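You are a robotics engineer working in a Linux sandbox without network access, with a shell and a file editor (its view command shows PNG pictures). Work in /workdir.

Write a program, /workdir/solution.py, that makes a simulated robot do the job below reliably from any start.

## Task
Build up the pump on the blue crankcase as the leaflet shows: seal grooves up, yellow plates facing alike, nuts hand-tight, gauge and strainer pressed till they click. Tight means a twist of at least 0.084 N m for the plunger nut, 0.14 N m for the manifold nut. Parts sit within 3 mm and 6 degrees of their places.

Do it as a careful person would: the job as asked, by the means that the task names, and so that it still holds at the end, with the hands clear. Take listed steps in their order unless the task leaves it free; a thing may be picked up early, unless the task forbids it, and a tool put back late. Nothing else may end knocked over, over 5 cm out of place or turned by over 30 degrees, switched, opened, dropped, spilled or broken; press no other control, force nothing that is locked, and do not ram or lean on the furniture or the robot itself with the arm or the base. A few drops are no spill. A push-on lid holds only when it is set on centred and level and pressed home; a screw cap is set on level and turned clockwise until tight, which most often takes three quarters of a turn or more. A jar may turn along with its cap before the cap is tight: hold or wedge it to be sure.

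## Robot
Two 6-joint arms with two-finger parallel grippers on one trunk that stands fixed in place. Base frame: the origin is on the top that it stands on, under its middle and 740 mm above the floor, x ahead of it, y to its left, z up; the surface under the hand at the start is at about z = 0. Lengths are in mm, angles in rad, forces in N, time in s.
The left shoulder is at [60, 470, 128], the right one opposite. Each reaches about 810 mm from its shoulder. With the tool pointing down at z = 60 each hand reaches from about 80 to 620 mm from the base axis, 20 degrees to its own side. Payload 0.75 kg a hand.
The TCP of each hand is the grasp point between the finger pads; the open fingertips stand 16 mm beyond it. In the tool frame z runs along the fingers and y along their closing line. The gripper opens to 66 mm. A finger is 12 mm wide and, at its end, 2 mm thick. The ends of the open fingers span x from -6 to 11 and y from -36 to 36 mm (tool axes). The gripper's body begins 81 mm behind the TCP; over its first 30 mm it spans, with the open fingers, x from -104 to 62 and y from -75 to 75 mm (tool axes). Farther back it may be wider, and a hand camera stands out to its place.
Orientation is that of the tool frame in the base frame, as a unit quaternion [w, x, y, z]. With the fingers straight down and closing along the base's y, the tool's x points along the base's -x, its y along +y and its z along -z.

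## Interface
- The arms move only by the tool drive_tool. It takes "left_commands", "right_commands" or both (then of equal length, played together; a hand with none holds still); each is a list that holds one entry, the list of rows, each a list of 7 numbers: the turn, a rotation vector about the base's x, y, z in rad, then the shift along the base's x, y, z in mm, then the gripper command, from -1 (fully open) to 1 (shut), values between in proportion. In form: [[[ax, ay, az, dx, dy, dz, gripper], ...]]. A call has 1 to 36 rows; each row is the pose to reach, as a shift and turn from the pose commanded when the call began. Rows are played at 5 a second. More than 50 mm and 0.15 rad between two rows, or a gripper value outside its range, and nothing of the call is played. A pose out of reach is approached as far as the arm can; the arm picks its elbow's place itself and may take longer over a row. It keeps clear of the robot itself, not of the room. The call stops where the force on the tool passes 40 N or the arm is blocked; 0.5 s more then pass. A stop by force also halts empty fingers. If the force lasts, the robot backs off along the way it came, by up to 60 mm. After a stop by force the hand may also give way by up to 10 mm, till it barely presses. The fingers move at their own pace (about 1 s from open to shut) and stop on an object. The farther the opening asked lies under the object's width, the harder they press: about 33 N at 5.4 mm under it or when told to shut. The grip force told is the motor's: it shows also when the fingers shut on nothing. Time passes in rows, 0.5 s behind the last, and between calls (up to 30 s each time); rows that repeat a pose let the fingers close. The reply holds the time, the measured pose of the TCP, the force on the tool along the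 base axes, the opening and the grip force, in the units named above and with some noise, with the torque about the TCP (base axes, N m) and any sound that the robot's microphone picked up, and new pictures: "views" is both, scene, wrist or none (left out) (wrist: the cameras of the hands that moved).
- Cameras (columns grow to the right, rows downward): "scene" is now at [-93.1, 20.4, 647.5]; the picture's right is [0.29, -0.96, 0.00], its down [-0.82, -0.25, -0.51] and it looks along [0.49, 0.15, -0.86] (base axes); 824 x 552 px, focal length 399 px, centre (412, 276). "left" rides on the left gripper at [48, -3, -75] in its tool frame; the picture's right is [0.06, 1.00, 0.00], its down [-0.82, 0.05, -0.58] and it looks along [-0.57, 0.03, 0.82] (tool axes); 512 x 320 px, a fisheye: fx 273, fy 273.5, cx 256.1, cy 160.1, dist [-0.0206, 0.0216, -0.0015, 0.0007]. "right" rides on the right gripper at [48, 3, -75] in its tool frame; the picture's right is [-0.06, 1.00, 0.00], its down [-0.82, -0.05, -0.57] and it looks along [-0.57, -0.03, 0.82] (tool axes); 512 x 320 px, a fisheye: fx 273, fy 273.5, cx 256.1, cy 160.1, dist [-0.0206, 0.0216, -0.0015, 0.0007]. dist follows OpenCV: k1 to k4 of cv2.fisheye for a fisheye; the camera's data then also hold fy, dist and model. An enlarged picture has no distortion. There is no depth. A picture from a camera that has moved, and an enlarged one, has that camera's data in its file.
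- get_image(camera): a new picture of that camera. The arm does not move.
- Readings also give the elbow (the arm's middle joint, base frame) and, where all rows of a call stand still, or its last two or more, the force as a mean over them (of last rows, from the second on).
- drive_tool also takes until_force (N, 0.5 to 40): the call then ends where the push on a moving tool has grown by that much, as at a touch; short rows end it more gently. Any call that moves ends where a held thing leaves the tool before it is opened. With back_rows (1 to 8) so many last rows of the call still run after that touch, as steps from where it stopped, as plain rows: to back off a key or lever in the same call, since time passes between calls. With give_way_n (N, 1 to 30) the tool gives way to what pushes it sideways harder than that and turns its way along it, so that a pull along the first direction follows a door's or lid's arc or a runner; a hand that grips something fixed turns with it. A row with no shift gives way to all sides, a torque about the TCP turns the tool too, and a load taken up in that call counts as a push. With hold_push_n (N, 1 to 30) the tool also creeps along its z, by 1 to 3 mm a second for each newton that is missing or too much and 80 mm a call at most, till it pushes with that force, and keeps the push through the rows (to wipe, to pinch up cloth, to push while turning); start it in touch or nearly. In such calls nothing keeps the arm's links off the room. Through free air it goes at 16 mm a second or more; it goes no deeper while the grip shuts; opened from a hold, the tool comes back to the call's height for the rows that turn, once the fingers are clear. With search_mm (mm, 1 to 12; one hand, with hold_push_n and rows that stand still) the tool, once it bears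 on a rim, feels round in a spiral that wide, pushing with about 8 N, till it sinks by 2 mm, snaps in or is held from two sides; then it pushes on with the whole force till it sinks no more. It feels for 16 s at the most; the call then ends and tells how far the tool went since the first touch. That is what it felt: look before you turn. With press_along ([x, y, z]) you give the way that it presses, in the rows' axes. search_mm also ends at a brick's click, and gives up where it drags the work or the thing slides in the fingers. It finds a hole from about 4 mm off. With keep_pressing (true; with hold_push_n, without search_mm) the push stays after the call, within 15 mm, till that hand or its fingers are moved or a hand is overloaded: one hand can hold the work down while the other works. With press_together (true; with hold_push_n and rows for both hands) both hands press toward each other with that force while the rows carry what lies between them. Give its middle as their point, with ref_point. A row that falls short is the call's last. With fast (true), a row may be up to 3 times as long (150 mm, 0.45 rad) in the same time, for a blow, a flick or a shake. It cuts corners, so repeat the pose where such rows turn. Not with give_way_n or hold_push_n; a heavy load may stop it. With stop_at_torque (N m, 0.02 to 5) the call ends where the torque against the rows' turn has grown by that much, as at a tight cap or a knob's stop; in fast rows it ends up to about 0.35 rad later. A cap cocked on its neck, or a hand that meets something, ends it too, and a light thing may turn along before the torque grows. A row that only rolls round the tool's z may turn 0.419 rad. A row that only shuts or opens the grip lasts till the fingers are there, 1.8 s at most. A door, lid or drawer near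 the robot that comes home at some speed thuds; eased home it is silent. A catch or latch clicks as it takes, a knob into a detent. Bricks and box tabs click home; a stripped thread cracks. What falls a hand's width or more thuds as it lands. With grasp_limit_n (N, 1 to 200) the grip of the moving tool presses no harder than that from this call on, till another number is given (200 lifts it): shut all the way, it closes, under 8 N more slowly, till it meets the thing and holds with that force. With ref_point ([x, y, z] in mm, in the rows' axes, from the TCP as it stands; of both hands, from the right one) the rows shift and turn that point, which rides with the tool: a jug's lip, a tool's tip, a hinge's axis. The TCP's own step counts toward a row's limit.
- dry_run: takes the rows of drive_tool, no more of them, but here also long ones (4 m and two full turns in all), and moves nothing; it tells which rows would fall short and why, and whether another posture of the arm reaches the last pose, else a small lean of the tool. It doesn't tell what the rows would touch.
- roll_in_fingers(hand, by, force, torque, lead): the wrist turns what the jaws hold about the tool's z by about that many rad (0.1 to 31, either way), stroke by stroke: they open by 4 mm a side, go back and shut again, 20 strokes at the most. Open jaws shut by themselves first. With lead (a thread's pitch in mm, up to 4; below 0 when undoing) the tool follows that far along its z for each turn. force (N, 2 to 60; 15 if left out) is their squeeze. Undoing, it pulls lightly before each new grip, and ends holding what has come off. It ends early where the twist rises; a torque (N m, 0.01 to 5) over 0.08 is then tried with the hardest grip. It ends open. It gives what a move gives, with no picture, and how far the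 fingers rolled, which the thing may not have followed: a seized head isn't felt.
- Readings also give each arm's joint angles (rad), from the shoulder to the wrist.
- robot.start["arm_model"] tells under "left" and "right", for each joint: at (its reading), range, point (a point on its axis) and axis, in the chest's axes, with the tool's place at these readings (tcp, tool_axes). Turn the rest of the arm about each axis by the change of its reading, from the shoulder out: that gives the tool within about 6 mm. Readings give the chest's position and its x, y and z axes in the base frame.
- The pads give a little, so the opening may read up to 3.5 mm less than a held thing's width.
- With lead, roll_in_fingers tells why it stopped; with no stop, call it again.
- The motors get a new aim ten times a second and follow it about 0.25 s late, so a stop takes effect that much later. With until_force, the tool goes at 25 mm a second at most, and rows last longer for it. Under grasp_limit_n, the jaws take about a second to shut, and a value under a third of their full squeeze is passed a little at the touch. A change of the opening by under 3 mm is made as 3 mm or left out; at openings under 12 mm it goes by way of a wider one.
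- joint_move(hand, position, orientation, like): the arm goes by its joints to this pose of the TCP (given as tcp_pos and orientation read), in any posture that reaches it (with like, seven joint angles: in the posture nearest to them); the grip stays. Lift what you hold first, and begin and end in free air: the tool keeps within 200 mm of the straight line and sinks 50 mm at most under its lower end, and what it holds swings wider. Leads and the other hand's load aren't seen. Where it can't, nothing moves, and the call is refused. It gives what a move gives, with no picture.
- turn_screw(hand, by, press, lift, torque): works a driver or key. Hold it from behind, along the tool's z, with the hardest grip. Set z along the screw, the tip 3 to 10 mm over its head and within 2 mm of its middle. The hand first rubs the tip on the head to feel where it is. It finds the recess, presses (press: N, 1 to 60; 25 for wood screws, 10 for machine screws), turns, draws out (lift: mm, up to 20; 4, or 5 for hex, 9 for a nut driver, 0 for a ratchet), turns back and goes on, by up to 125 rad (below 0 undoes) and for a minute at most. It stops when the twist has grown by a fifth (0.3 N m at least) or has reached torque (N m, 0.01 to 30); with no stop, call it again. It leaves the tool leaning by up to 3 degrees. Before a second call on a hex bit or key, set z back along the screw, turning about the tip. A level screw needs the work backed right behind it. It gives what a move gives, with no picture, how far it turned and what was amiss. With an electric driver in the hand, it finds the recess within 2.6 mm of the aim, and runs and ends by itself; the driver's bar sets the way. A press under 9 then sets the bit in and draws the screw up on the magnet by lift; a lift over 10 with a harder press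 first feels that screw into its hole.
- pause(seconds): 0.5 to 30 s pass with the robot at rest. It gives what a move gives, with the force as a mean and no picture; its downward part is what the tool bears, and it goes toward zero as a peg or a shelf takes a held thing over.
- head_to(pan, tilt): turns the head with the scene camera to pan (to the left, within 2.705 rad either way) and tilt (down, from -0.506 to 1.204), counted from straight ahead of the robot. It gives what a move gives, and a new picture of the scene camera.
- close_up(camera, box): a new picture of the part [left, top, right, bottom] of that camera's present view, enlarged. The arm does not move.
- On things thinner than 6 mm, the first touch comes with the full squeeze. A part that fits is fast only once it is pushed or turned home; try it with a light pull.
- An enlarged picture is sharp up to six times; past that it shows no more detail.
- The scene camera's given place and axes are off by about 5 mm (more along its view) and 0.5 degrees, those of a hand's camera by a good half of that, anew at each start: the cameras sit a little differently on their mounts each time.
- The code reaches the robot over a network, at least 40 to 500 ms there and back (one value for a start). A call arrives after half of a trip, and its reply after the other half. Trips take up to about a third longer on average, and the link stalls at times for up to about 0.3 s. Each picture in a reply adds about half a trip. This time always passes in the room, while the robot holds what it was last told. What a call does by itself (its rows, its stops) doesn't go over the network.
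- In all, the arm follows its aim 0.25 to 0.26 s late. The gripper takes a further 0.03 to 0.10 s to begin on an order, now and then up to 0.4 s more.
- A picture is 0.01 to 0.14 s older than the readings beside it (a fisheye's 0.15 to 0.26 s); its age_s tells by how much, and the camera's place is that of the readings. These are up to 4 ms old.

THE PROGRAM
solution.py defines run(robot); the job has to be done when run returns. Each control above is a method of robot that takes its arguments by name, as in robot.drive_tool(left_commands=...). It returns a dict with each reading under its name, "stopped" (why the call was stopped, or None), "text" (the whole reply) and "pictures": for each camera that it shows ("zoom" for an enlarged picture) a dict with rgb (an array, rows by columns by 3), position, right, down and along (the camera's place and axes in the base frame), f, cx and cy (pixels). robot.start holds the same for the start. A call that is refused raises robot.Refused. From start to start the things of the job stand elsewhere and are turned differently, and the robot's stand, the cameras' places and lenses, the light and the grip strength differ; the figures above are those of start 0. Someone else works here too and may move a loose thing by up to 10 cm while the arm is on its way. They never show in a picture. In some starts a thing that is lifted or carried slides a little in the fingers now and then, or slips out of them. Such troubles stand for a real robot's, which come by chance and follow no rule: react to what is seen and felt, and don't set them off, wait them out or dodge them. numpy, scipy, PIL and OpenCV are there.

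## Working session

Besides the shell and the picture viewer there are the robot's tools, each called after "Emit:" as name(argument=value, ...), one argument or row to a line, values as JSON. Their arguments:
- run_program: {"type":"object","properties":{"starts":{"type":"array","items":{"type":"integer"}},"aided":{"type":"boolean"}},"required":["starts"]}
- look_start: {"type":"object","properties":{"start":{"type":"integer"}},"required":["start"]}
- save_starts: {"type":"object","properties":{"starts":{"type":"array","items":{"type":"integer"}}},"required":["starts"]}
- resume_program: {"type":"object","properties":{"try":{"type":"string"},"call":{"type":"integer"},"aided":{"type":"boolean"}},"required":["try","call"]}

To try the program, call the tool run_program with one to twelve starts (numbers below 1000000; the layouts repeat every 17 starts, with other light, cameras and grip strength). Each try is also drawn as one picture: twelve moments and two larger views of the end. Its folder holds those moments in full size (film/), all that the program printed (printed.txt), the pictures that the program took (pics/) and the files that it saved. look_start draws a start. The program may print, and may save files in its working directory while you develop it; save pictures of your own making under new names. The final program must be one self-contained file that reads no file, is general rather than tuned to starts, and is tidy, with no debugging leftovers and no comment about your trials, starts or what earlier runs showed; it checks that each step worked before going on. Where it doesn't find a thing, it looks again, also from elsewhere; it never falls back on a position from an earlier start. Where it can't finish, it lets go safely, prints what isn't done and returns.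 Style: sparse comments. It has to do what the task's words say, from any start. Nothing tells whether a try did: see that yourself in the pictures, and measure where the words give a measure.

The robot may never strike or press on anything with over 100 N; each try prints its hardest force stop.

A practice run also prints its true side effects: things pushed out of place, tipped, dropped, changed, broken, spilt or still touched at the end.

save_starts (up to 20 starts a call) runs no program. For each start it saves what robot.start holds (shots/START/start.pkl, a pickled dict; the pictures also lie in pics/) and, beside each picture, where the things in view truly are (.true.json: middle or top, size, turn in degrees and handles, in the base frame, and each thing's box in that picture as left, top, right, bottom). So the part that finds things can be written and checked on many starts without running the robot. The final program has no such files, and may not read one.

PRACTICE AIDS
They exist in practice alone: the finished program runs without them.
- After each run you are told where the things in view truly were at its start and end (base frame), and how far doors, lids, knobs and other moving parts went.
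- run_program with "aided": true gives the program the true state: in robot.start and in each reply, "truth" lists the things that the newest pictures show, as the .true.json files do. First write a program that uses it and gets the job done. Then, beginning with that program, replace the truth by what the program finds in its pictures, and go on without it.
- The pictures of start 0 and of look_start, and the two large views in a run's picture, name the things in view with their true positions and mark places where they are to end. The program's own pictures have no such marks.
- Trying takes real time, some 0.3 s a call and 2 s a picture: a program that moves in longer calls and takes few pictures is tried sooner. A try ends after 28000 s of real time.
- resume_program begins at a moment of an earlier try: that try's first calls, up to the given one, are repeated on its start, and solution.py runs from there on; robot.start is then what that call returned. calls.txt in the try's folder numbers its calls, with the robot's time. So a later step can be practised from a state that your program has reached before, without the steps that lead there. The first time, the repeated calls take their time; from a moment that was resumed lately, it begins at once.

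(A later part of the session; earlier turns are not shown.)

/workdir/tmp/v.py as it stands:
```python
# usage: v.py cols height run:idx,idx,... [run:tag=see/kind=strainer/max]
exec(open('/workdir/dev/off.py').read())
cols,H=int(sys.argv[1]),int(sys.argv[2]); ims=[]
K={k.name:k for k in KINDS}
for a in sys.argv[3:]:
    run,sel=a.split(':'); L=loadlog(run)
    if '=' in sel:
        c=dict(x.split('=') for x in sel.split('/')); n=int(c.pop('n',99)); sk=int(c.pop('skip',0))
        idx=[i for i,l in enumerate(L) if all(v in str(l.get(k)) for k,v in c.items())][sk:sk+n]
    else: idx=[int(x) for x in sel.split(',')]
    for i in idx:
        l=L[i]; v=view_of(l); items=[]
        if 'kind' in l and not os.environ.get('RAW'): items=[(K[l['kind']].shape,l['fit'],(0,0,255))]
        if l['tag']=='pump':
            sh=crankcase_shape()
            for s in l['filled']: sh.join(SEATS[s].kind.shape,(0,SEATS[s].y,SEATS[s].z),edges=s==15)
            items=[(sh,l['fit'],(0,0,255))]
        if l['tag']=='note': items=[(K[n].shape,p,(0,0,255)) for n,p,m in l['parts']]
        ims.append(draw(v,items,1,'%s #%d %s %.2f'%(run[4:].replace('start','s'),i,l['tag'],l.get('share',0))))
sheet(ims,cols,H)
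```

```bash
cd /workdir; sed -n 84,125p runs/041_start4/say.txt | cut -c1-260; python tmp/v.py 4 330 041_start4:tag=held
```

```text
      #40 see
  see pump manifold [165.05 -97.82   0.33] moved [-0.04  0.04 -0.24] 0.969
    settled 1 [-0.2  -0.71 -0.46  1.76  1.5   1.75]
    settled 2 [-0.36  0.17 -0.64 -5.03  4.43  0.81]
  shut 38.0 32.8 [-0.49 -0.37 -0.62] 335.0
      #41 held
  held [ 1.92 -0.31 57.4 ] change [ 0.31  1.92  0.25 -2.24  0.54 -0.96] 0.291 38.0
    settled 7 [-2.3  -1.2  -1.68 -3.37 -2.98  1.17]
    lower [-2.27 -0.76 -8.38] [3.2, 1.5, -0.8]
    lower [-6.98  0.28 -5.8 ] [6.9, -3.2, 9.3]
    lower [-4.45  0.12 -4.91] [3.1, 0.0, 1.1]
    lower [-1.98 -0.52 -4.81] [1.4, 0.9, -0.7]
    lower [-3.36 -0.73 -3.57] [2.0, 1.9, 10.0]
    lower [-2.57 -0.56 -3.53] [1.5, 3.5, 0.7]
    lower [-3.72 -0.57 -3.64] [4.4, -8.7, 11.6]
    lower [-3.21 -2.27 -3.2 ] [-1.0, -7.0, 14.5]
  TEXT 157 drive_tool ["right hand out of reach, approached as far as the arm can: row 1 (row 1: the arm can't take that pose from this posture; short by 0.0 mm and 0.052 rad)"]
RESULT tipdz 38 -20.0 [0.0, 5.3, -1.4]
      #43 wide
SEARCH [168.91 -72.26   0.  ] [('pump manifold', 154.0, -105.0, 1, np.float64(0.89))] [52] lacking 0 383.4
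PLAN pump manifold [ 154.31 -104.69   19.22] -> [165.   -73.75  22.93] right lean 0 merit 13.859 bold 0 t 383.4 [wall 294 cpu 58]
      #44 see
  see pump manifold [ 153.24 -103.34    0.91] moved [-1.06  1.35  0.69] 0.942
      #45 see
  see pump manifold [ 153.3  -103.32    0.53] moved [ 0.07  0.02 -0.38] 0.877
    settled 0 [-0.    1.47  1.16  2.98 -2.31 -0.47]
    settled 0 [-0.5   0.41  0.06  3.81  1.75  1.98]
  shut 51.8 32.8 [-0.61  0.94  0.15] 406.6
      #46 held
  held [ 9.85  0.07 43.13] change [ 0.09  7.29 -0.17 14.13 -0.32 -0.07] 0.72 51.8
  STOPPED 177 drive_tool stopped in row 32 (right hand): the force on the tool passed its limit at 62 N (the readings are from after the stop); the commanded pose is now the measured one
TROUBLE the right arm was stopped in row 32 (right hand): the force on the tool passed its limit at 62 N (the readings are from after the stop); the commanded pose is now the measured one 434.2 [wall 335 cpu 60]
      #47 held
  held [ 7.92  0.28 43.34] change [ 0.21 -1.92  0.26  4.91  0.25 -0.17] 0.152 49.7
    settled 1 [ 0.82 -0.64 -0.55 -2.06  1.87 -1.94]
    lower [ 0.58 -0.42 -6.47] [-0.8, -6.5, 0.3]
    lower [ 0.48 -0.38 -6.01] [0.0, -4.2, 0.5]
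    lower [-0.48 -1.44 -3.69] [2.1, -1.2, 3.2]
    lower [-0.49 -1.45 -3.58] [1.3, -1.2, 3.4]
    lower [-0.03 -1.79 -0.51] [-0.6, -2.9, 1.8]
  down [ 153.34 -101.52    0.53] target [ 153.31 -103.31    0.53]
PLAN pump manifold [ 153.3  -101.53   19.53] -> [165.   -73.75  22.93] right lean -0.2 merit 11.401 bold 0 t 453.4 [wall 353 cpu 63]
```

View /workdir/tmp/o.png

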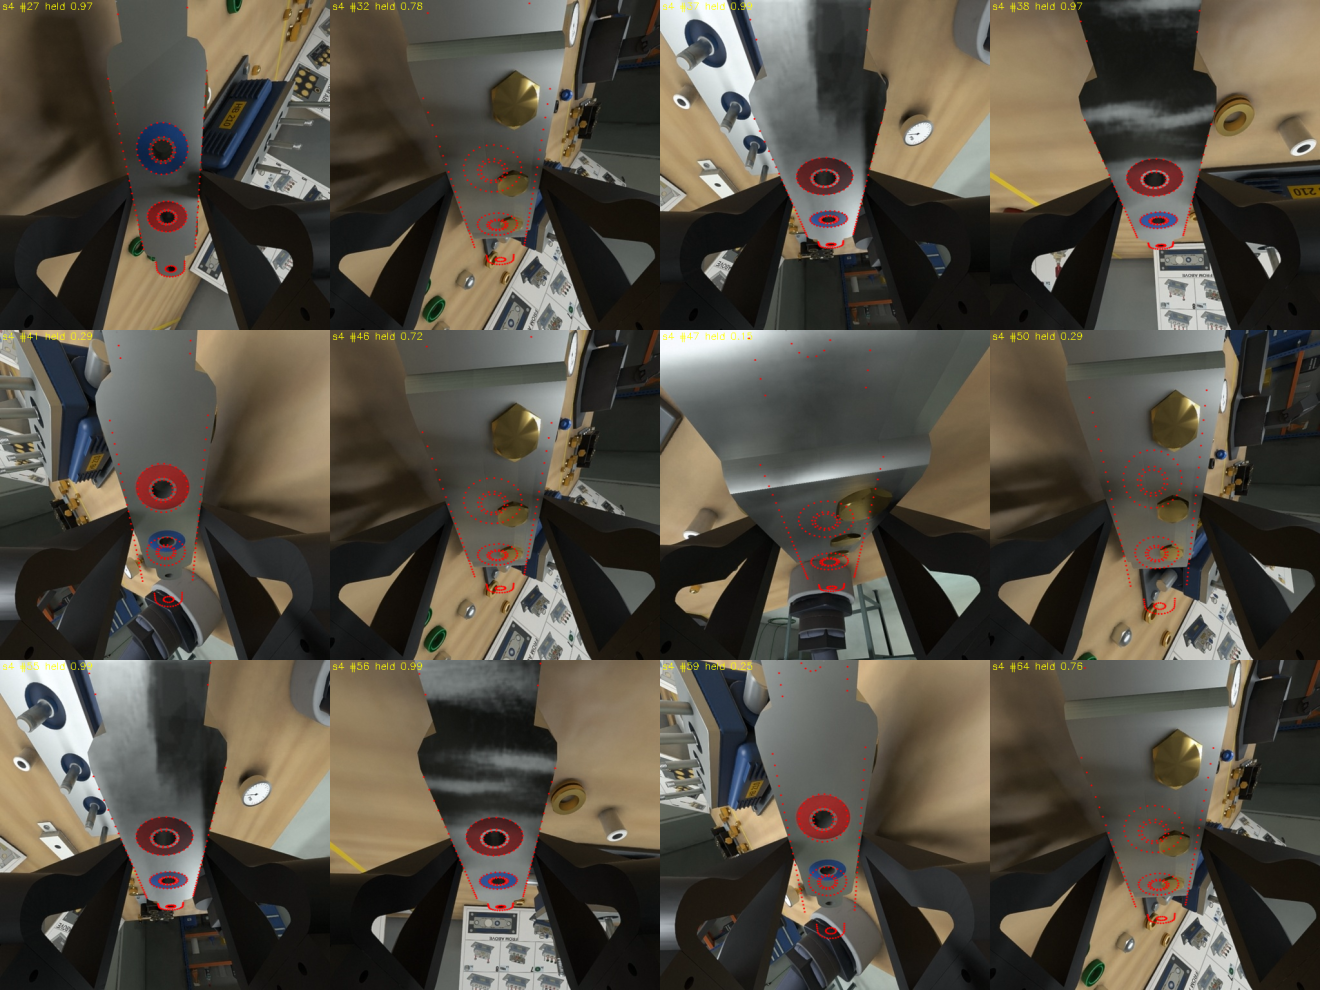

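```bash
cd /workdir && ls dev && wc -l dev/p*.py && cat dev/p6_handle.py
```

```text
build.py
dbg.py
drop.py
drop2.py
drop3.py
drop4.py
e1.py
e2.py
e3.py
e4.py
e5.py
lib0.py
mkdbg.sh
off.py
p1_core.py
p2_parts.py
p3_arm.py
p4_bench.py
p4b_spot.py
p5_job.py
p6_handle.py
p7_run.py
p8_main.py
vis0.py
x1.py
x2.py
x3.py
x4.py
x5.py
x6.py
xb.py
   399 dev/p1_core.py
   207 dev/p2_parts.py
   381 dev/p3_arm.py
   147 dev/p4_bench.py
   132 dev/p4b_spot.py
   263 dev/p5_job.py
   351 dev/p6_handle.py
   250 dev/p7_run.py
    93 dev/p8_main.py
  2223 total


# ---------------------------------------------------------------- planning a carry

GAP = 5.5          # between each open finger and the part
PAD_MIDDLE = 3.3   # along the tool's x
# The leans of the grips that serve to set a part down, by its posture before and after.
TABLE_LEANS = {(1, 1): (0, 0.2, -0.2, 0.4, -0.4, -0.6, 0.6, 0.8, -0.8),
               (0, 0): (-1.57, 1.57, -1.3, 1.85, -1.85, 1.3, -1.0, 2.15),
               (0, 1): (-0.7, -0.64, -0.76, -0.9), (1, 0): (-0.8, -0.65, -0.95), (-1, 0): (-2.3, -2.24, -2.38)}


def lowest_tip(T, width):
    return min(carry(T, finger_corners(width, side, FINGER[:1]))[:, 2].min() for side in (-1, 1))


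def top_of(kind, pose):
    return carry(pose, kind.hull)[:, 2].max()


def resting(kind, spot, posture):
    """The poses in which a part can rest on a spot of the table."""
    return spun(frame(spot * (1, 1, 0)), SPINS) if posture else [kind.rested(spot, on_side(heading)) for heading in SPINS]


def way_over(poised):
    return 32 * unit(poised[:3, 2] * (1, 1, 0))


class Plan:
    """A carry: the arm, its pose in the part's frame, and the part's poses before and after."""

    def __init__(self, part, arm, grip, lean, source, target, merit):
        self.part, self.kind, self.arm, self.grip, self.lean = part, part.kind, arm, grip, lean
        self.source, self.target, self.merit = source, target, merit
        self.seat = None
        self.held = None   # while the part is held: its pose in the tool's frame
        self.rest = None   # once the part is on its rod or in its hole: its pose
        self.clicked, self.twists = False, []

    @property
    def goal(self):
        return self.target @ inv(self.held)

    @property
    def high(self):
        return self.rest[2, 3] - self.target[2, 3]


class Planner(Finder):
    """Chooses arms, grips and places."""

    boldness = 0.0   # how much of the clearance may be missing

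    def rate(self, arm, T, relief, width, rise, floor=0.0):
        """How good a pose is to work at, coming from rise above it. A stretched arm works badly."""
        above = shifted(T, rise * UP)
        margin = arm.margin(T) if T[2, 2] < -0.3 else 0
        margin = min(margin, arm.margin(above) + 0.03) if margin > 0 else 0
        if margin < 0.05 - 0.003 * self.boldness or arm.joints(above)[2] < 0.76 - 0.02 * self.boldness:
            return -np.inf
        q, room = arm.joints(T), relief.room(arm, T, width, floor=floor)
        strain = np.maximum(0, vec(1.3 - q[2], abs(q[5]) - 2.2, abs(q[3]) - 1.2, 0.14 - margin)) @ (10, 3, 3, 40)
        return min(room, 6) + 0.2 * np.clip(room, 0, 14) - strain if room > -self.boldness else -np.inf

    def opening(self, kind):
        return min(WIDEST, kind.width + 2 * GAP - min(4, self.boldness))

    def grips(self, part, leans):
        """The tool's poses in the part's frame, each with its lean and its cost. A wide part on its side may be taken aslant."""
        kind, up = part.kind, part.pose[2, :3]
        hold = kind.hold if part.posture else kind.middle
        for lean in leans:
            if part.posture:
                spins = [(spin, 0) for spin in ((-np.pi / 2, np.pi / 2) if kind.sort is MANIFOLD else (0,))]
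            else:
                spins = [(np.pi * (lean > 0) + roll, abs(roll)) for roll in (0, 0.35, -0.35)[:1 + 2 * (kind.width > 20)]]
            for spin, roll in spins:
                grip = frame(hold * UP, facing(spin, lean)) @ frame(-vec(PAD_MIDDLE, 0, TIP - 3))
                if not roll:
                    grip = shifted(grip, up * max(0, 2.2 - lowest_tip(part.level_pose() @ grip, kind.width)))
                yield grip, lean, 9 * abs(abs(lean) - abs(leans[0])) + 20 * roll

    def best_source(self, arm, part, grip, relief, near=None):
        """The best of the poses that the part may be taken to have. A nut turns a little as the fingers close."""
        kind, rated = part.kind, []
        spins = SPINS if part.posture and kind.sort is not MANIFOLD else SPINS[:1]
        for spin, pose in zip(spins, spun(part.level_pose(), spins)):
            askew = abs(wrap(spin, np.pi / 3)) * (kind.flats == 6)
            if askew < 0.3:
                T = pose @ grip
                merit = self.rate(arm, T, relief, self.opening(kind), 45) - 12 * askew
                rated.append((merit - (0 if near is None else 2 * np.abs(arm.joints(T) - near).max()), pose))
        return max(rated, key=lambda pair: pair[0])

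    def plan(self, part, targets, leans, rise, floor=0.0):
        """The best way to take the part to one of these poses, or None."""
        relief, best = self.relief(part), None
        for grip, lean, awkward in self.grips(part, leans):
            for arm in self.arms:
                cost = awkward + 20 * max(0, SURE + 0.1 - part.merit)
                cost += sum(2 + 3 * (other == lean) for by, other in part.failed if by is arm)
                if best and best.merit > 16.5 - cost:
                    continue
                merit, source = self.best_source(arm, part, grip, relief)
                if merit > -np.inf:
                    merits = [self.rate(arm, target @ grip, relief, part.kind.width + 9, rise, floor) for target in targets]
                    if part.kind.then is not part.kind:
                        ends = [shifted(target @ grip, way_over(target)) for target in targets]
                        merits = np.minimum(merits, [self.rate(arm, T, relief, part.kind.width + 9, rise) for T in ends])
                    merit += max(merits) - cost
                    if merit > (best.merit if best else -np.inf):
                        best = Plan(part, arm, grip, lean, source, targets[np.argmax(merits)], merit)
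        return best

    def plan_to_seat(self, part, seat):
        kind = part.kind
        if kind is not seat.kind or part.posture < 0 or kind.flats and not part.posture:
            return None
        leans = [lean for lean in (0, 0.2, -0.2, 0.4, -0.4, -0.6, 0.6, -0.8) if abs(lean) <= kind.lean]
        targets = spun(self.bench.pump @ seat.pose, [0] if kind is MANIFOLD else SPINS)
        plan = self.plan(part, targets, leans if part.posture else (-0.9, -0.75, -1.05, -1.2), seat.way + 12, seat.floor)
        if plan:
            plan.seat = seat
        return plan

    def can_grip(self, part, leans, relief):
        return any(self.best_source(arm, part, grip, relief)[0] > -np.inf for grip, *_ in self.grips(part, leans) for arm in self.arms)

    def can_go_on(self, part, seat, relief):
        if part.kind is seat.kind and (part.posture or part.kind in PLUGS):
            return self.plan_to_seat(part, seat) is not None
        return self.can_grip(part, TABLE_LEANS[part.posture, 1][:1], relief)

    def plan_to_table(self, part, seat, posture):
        """A carry to a free spot from which the part, resting in this posture, can go on toward its seat."""
        kind, relief, leans, tried = part.kind.then, self.relief(part), TABLE_LEANS[part.posture, posture], []
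        if not self.can_grip(part, leans, relief):
            return None
        spots = [vec(x, y, 1) for x in range(120, 461, 15) for y in range(-240, 241, 15)]
        for spot in sorted(spots, key=lambda spot: np.hypot(spot[0] - 165, 0.5 * spot[1])):
            if len(tried) == 14 or any(norm(spot - other) < 40 for other in tried) or relief.clearance(spot[None]) < 30:
                continue
            targets = [pose for pose in resting(kind, spot, posture) if relief.clearance(carry(pose, kind.hull) * (1, 1, 0)) > 20]
            tried += [spot] * bool(targets)
            if kind.sort is MANIFOLD or not posture:
                targets = [pose for pose in targets[::2] if self.can_go_on(Part(kind, pose, instead=part), seat, relief)]
            elif targets and not self.can_go_on(Part(kind, targets[0], instead=part), seat, relief):
                continue
            plan = self.plan(part, [pose @ part.kind.poised for pose in targets], leans, 45) if targets else None
            if plan:
                return plan
        return None

    def next_carry(self, parts, seats):
        """To a seat if that can be, else to a better spot. A part that is upside down is first laid on its side."""
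        best = None
        for seat, part in itertools.product(seats, parts):
            plan = self.plan_to_seat(part, seat)
            if plan and (best is None or plan.merit > best.merit):
                best = plan
            if best and best.merit > 11:
                break
        for part in parts:
            lying_serves = part.kind is STRAINER or part.kind is GAUGE and not part.posture
            for posture in (0,) if part.posture < 0 or lying_serves else (1,) if part.posture else (1, 0):
                best = best or self.plan_to_table(part, seats[0], posture)
        return best

    def choose(self, kind):
        parts = sorted(self.known(kind), key=lambda part: len(part.failed))
        for self.boldness in (0, 3, 7, 12):
            best = self.next_carry(parts, [seat for seat in self.empty if seat.kind is kind])
            if best:
                say("PLAN", kind.name, best.part.middle, "->", best.seat.y if best.seat else best.target[:3, 3], best.arm.name, "lean", best.lean, "merit", best.merit, "bold", self.boldness, "t", self.link.reply["time"], clock())  #DBG
                return best
        self.forget(parts)
        raise Trouble(f"no {kind.name} can be gripped" if parts else f"no {kind.name} was found")


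# ---------------------------------------------------------------- handling

# Leeways of a pose: level, in height, in tilt and in yaw.
ROUGH, NEAT, EXACT = vec(1.8, 3, 0.035, 0.05), vec(1.2, 0.8, 0.03, 0.04), vec(0.7, 1.5, 0.022, 0.05)


def measure(view, part, radius):
    """The fit of a part that rests on the table within radius of where it is thought to be."""
    kind, pose = part.kind, part.level_pose()
    if part.posture:
        turns = {0: (0,), 2: (0, 0.04, -0.04), 6: (0, 0.26, -0.26, 0.52)}[kind.flats]
    else:
        pose, turns = pose @ frame(R=kind.flat_down), (0, 0.1, -0.1, 0.2, -0.2)
    fit = view.locate(kind.shape, pose, radius, table_spread(pose, 2), turns, 0.8, UP)
    if fit.share > 0.8:
        return fit
    sight = unit(part.middle - view.eye)
    shifts = [vec(x, y, 0) for x in (-3, 0, 3) for y in (-3, 0, 3)] + [far * sight for far in (-4, 4)]
    starts = [frame(T[:3, 3] + shift, rot_z(angle) @ T[:3, :3]) for T in (pose, fit.pose) for shift in shifts for angle in turns[:3]]
    return propped(view, kind, max(fit, view.best_fit(kind.shape, starts, table_spread(pose, 2)), key=lambda fit: fit.count))


def right_end(view, kind, fit):
    """The fit of a ring, turned end for end if need be. A seal's face has a dark groove, a housing's foot a bevelled bore."""
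    other = measure(view, Part(kind, fit.pose @ frame(kind.height * UP, rot_x(np.pi))), 6)
    near, far = (fit, other) if carry(inv(fit.pose), view.eye)[2] > 0 else (other, fit)
    if other.share < 0.33 or other.count < 25:
        return fit
    if kind is HOUSING:
        bevel = view.fit(Shape().ring(9.4, kind.height), near.pose, (0.1, 0.1, 0.1, 0.001, 0.001, 0.001), reaches=(2,))
        say("  bevel", bevel.share)  #DBG
        return far if bevel.share > 0.45 else fit
    circles = [carry(near.pose, Shape().ring(r, kind.height).points) for r in np.linspace(*GROOVES[kind], 9)]
    shades = np.median(pick_up(view.image, view.project(circles)).mean(2), axis=1)
    say("  shades", (100 * shades).round())  #DBG
    return near if shades.max() > 1.3 * shades.min() else far


def identify(view, part, fit, radius):
    """Tries every other way in which the part may rest, and returns the true one's fit. Each change of mind takes more."""
    kind, spot = part.kind, Part(part.kind, fit.pose).middle

    def worth(fit):
        return fit.merit / (1 + (kind.afloat(fit.pose) / 4.5) ** 2)

    poses = kind.standing(spot, 1) + kind.standing(spot, -1) + kind.lying(spot, SPINS)
    poses = [view.search(kind.shape, pose, radius if fit.share < 0.5 else 0.35 * kind.size, UP)
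             for pose in poses if pose[:3, 2] @ fit.pose[:3, 2] < 0.9]
    rivals = sorted((view.fit(kind.shape, pose, table_spread(pose, 2), reaches=(10, 6, 4, 3, 2)) for pose in poses), key=worth)
    rival = max((measure(view, Part(kind, rival.pose), 4) for rival in rivals[-2:]), key=worth)
    say("  rival", fit.share, fit.count, worth(fit), "->", rival.share, rival.count, worth(rival), rival.pose[:3, 2])  #DBG
    if rival.share > 0.45 and rival.count > 25 and worth(rival) > 1.2 * 1.35 ** part.reversals * worth(fit):
        fit = rival
    return right_end(view, kind, fit) if kind in (*GROOVES, HOUSING) and part.reversals < 3 else fit


class Handler(Planner):
    """Picks parts up and puts them down."""

    def see(self, arm, part, radius):
        """Measures a part on the table with the hand's camera, and which way round it lies if that is in doubt."""
        kind, enough = part.kind, max(0.33, 0.47 - 0.07 * self.misses(part))
        view = arm.look(part.middle, radius + 0.7 * kind.size)
        arm.mask_fingers(view)
        fit = measure(view, part, radius)
        keep("see", view, fit=fit.pose, share=fit.share, kind=kind.name, arm=arm.name, width=arm.width)  #DBG
        say("  see", kind.name, fit.pose[:3, 3], "moved", fit.pose[:3, 3] - part.pose[:3, 3], fit.share)  #DBG
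        if kind.sort is not MANIFOLD and (part.posture < 1 or kind in self.dropped or fit.share < 0.5):
            fit = identify(view, part, fit, radius + 8)
            if fit.pose[:3, 2] @ part.pose[:3, 2] < 0.85 and fit.share > enough:
                part.pose, part.reversals = fit.pose, part.reversals + 1
                raise Trouble(f"the {kind.name} lies another way")
        if fit.share <= enough or fit.count < 20:
            self.forget([part])
            raise Trouble(f"the {kind.name} is not where it was")
        part.pose = fit.pose

    def holds(self, plan):
        return plan.held is not None and plan.arm.grip > 0.99 and -0.45 < plan.arm.width / plan.kind.width - 1 < 0.25

    def check_grip(self, plan):
        if not self.holds(plan):
            raise Trouble(f"the {plan.kind.name} is not in the hand")

    def in_hand(self, plan):
        """Measures how the part sits between the fingers."""
        self.check_grip(plan)
        arm, kind, held = plan.arm, plan.kind, plan.held
        view = arm.look(carry(arm.tool() @ held, UP * kind.height / 2), 8 + 0.6 * kind.size)
        arm.mask_fingers(view)
        shape = kind.shape.squashed(min(1, (arm.width + 0.4) / kind.width)) if kind in (OIL_SEAL, WATER_SEAL) else kind.shape
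        across = np.abs(held[1, :3])
        spread = np.r_[2 - 1.5 * across, 0.012 + 0.001 * kind.size * across]
        fit = view.best_fit(shape, [view.tool @ shifted(held, (x, 0, 0)) for x in (0, -1.5, 1.5, -3, 3, -5, 5)], spread)
        keep("held", view, fit=fit.pose, share=fit.share, kind=kind.name, arm=arm.name, width=arm.width, held=held)  #DBG
        say("  held", (inv(view.tool) @ fit.pose)[:3, 3], "change", nudge_of(inv(view.tool @ held) @ fit.pose) * (1, 1, 1, 57, 57, 57), fit.share, arm.width)  #DBG
        if fit.share > 0.35:
            plan.held = inv(view.tool) @ fit.pose

    def above(self, part, T, gap):
        return shifted(T, UP * (top_of(part.kind, part.pose) + gap - lowest_tip(T, part.kind.width)))

    def pick(self, plan):
        """Takes the part off the table."""
        part, arm, kind = plan.part, plan.arm, plan.kind
        pad = carry(inv(plan.grip), UP * kind.hold)
        self.travel(arm, self.above(part, plan.source @ plan.grip, 25), self.opening(kind))
        for radius in (22, 6):
            self.see(arm, part, radius)
            merit, plan.source = self.best_source(arm, part, plan.grip, self.relief(part), arm.q)
            if merit == -np.inf:
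                raise Trouble(f"there is no room to grip the {kind.name}")
            goal = plan.source @ plan.grip
            hover = self.above(part, goal, 7)
            if norm(arm.miss(goal, pad)[3:]) > 0.15:
                self.travel(arm, hover)
            elif radius > 6:
                arm.move(hover, pace=8, rest=2)
        arm.settle(hover, pad, ROUGH)
        arm.move(shifted(goal, UP), pace=4, rest=1)
        if not arm.settle(goal, pad, NEAT) and norm(arm.miss(goal, pad)[:3]) > 3:
            raise Trouble(f"the fingers do not get round the {kind.name}")
        held = inv(arm.tool()) @ plan.source
        plan.held = shifted(held, (0, -held[1, 3], 0))
        self.parts.remove(part)
        arm.jaws(0, 2 if kind.squeeze > 8 else 4, grasp_limit_n=kind.squeeze)
        say("  shut", arm.width, arm.reading("gripper_force"), arm.miss(goal, pad)[:3], self.link.reply["time"])  #DBG
        self.check_grip(plan)
        arm.move(self.above(part, goal, 15), pace=8)
        self.check_grip(plan)

    def bring(self, plan, by):
        """Carries the held part till it is this far from its target, and measures how it is held."""
        self.travel(plan.arm, shifted(plan.goal, by), load=carry(plan.held, plan.kind.hull))
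        self.in_hand(plan)

    def release(self, plan):
        plan.held = None
        plan.arm.jaws(min(WIDEST, plan.kind.width + 9), 2)

    def rise(self, arm, height):
        """Lifts the fingertips straight up to this height, as far as the arm can."""
        T = arm.tool()
        way = height - lowest_tip(T, arm.width)
        if way > 1:
            arm.move(arm.leant(shifted(T, way * UP), 0.0) if way > 45 else shifted(T, way * UP), pace=8, rest=2, free=False)

    def tip_over(self, plan):
        """Draws a manifold that is poised on an edge over on to its next face. It is then looked for afresh."""
        arm, plan.held, self.lost_near = plan.arm, None, plan.target[:3, 3] * (1, 1, 0)
        low = shifted(arm.tool(), -8 * UP)   # the arm springs up without its load
        arm.follow(arm.path(low, shifted(low, way_over(plan.target)), 2.5), 1, False, plan.kind.width + 6)
        self.rise(arm, MANIFOLD.height + 15)

    def set_down(self, plan):
        """Puts the held part on the table."""
        part, arm = plan.part, plan.arm
        self.bring(plan, 25 * UP)
        foot = plan.held[:3, 3]
        arm.move(shifted(plan.goal, 5 * UP), pace=5, rest=1)
        arm.settle(shifted(plan.goal, 4 * UP), foot, vec(3, 2, 0.015, 0.05))
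        arm.lower(shifted(plan.goal, -3 * UP), foot, ROUGH)
        self.check_grip(plan)
        if plan.kind.then is not plan.kind and tilt_of(plan.target) > 0.5:
            return self.tip_over(plan)
        part.pose, part.reversals = arm.tool() @ plan.held, min(1, part.reversals)
        part.pose[2, 3] = plan.target[2, 3]
        say("  down", part.pose[:3, 3], "target", plan.target[:3, 3])  #DBG
        self.parts.append(part)
        self.release(plan)
        self.rise(arm, top_of(plan.kind, part.pose) + 8)
```

```bash
cd /workdir && cat dev/p8_main.py dev/build.py dev/mkdbg.sh
```

```text
# ---------------------------------------------------------------- the job

MOST_STEPS, MOST_SETBACKS, MOST_SEARCHES = 80, 24, 8


class Assembly(Fitter):
    """Takes the leaflet's steps in their order, and mends what goes wrong on the way."""

    def __init__(self, robot):
        super().__init__(robot)
        self.surveyed = False
        self.under_way = None
        self.searches = 0

    def free_hand(self, plan):
        """After a setback: a part still held goes back to where it came from, and the hand rises clear."""
        arm, kind, seat = plan.arm, plan.kind, plan.seat
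        plan.part.failed.append((arm, plan.lean))
        hand = carry(arm.tool(), TIP * UP)
        at_seat = seat is not None and (plan.rest is not None or norm((hand - plan.target[:3, 3])[:2]) < 12 and hand[2] > DECK - 10)
        holding, was_held = plan.rest is None and self.holds(plan), plan.held is not None
        if not holding:
            self.release(plan)
        self.rise(arm, max(hand[2] + 10, (seat.entry + 10 if at_seat else 10) + kind.height * holding + 10))
        if holding:
            plan.target, plan.seat = plan.source, None
            self.set_down(plan)
        elif at_seat:
            self.travel(arm, self.above(Part(kind, shifted(plan.target, seat.way * UP)), plan.target @ plan.grip, 8))
            if not self.inspect(plan, seat.way + 6) and kind.flats == 6:
                plan.rest = None
        if plan.rest is None:
            self.under_way = None
            if not holding:
                self.lost_near = hand * (1, 1, 0)
                self.dropped |= {kind.sort} if was_held or at_seat else set()

    def step(self):
        if not self.surveyed:
            self.survey()
            self.surveyed = True
        if self.under_way:
            self.free_hand(self.under_way)
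        kind = self.empty[0].kind
        if self.under_way is None:
            if self.lacking(kind, 0) > 0 and (self.lost_near is not None or not self.known(kind)):
                self.searches += 1
                self.search(kind, self.bench.pump[:3, 3] if self.lost_near is None else self.lost_near)
            self.lost_near = None
            self.under_way = self.choose(kind)
            self.pick(self.under_way)
            (self.place if self.under_way.seat else self.set_down)(self.under_way)
        plan = self.under_way
        if plan.seat:
            (self.tighten if kind.flats == 6 else self.press_home)(plan)
            self.empty.remove(plan.seat)
            self.filled.append(plan.seat)
            say("DONE", kind.name, plan.seat.y, "high", plan.high, "t", self.link.reply["time"], clock())  #DBG
        self.under_way = None

    def build(self):
        """Returns why the pump could not be finished, or None."""
        setbacks = 0
        for _ in range(MOST_STEPS):
            try:
                self.step()
            except Trouble as trouble:
                say("TROUBLE", trouble, self.link.reply["time"], clock())  #DBG
                setbacks += 1
                if setbacks > MOST_SETBACKS or self.searches > MOST_SEARCHES:
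                    return str(trouble)
            if not self.empty:
                return None
        return "it took too many steps"

    def leave(self):
        """Puts down what is still held, and takes the hands clear."""
        steps = [lambda: self.under_way and self.free_hand(self.under_way)]
        for step in steps + [lambda arm=arm: self.park(arm) for arm in self.arms]:
            try:
                step()
            except Trouble as trouble:
                print(f"While leaving off: {trouble}.")


def run(robot):
    job = Assembly(robot)
    reason = job.build()
    job.leave()
    if reason:
        print(f"Not done ({reason}):", ", ".join(seat.kind.name for seat in job.empty))
import sys,re
# usage: build.py [final] [extra files...]
args=sys.argv[1:]; final='final' in args; extra=[a for a in args if a!='final']
parts=['dev/p1_core.py','dev/p2_parts.py','dev/p3_arm.py']
import os
for f in ('dev/p4_bench.py','dev/p4b_spot.py','dev/p5_job.py','dev/p6_handle.py','dev/p7_run.py','dev/p8_main.py'):
    if os.path.exists(f): parts.append(f)
src=''.join(open(f).read() for f in parts+extra)
if final: src=''.join(l for l in src.splitlines(True) if not l.rstrip().endswith('#DBG'))
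compile(src,'solution.py','exec')
open('solution.py','w').write(src); print(len(src.splitlines()),'lines')
#!/bin/bash
# usage: dev/mkdbg.sh LIMIT 'MODES' [extra files]
cd /workdir; L=$1; M=$2; shift; shift
sed -e "s/@LIMIT@/$L/" -e "s/@MODES@/$M/" dev/dbg.py > tmp/dbg_now.py
python dev/build.py tmp/dbg_now.py "$@"
```

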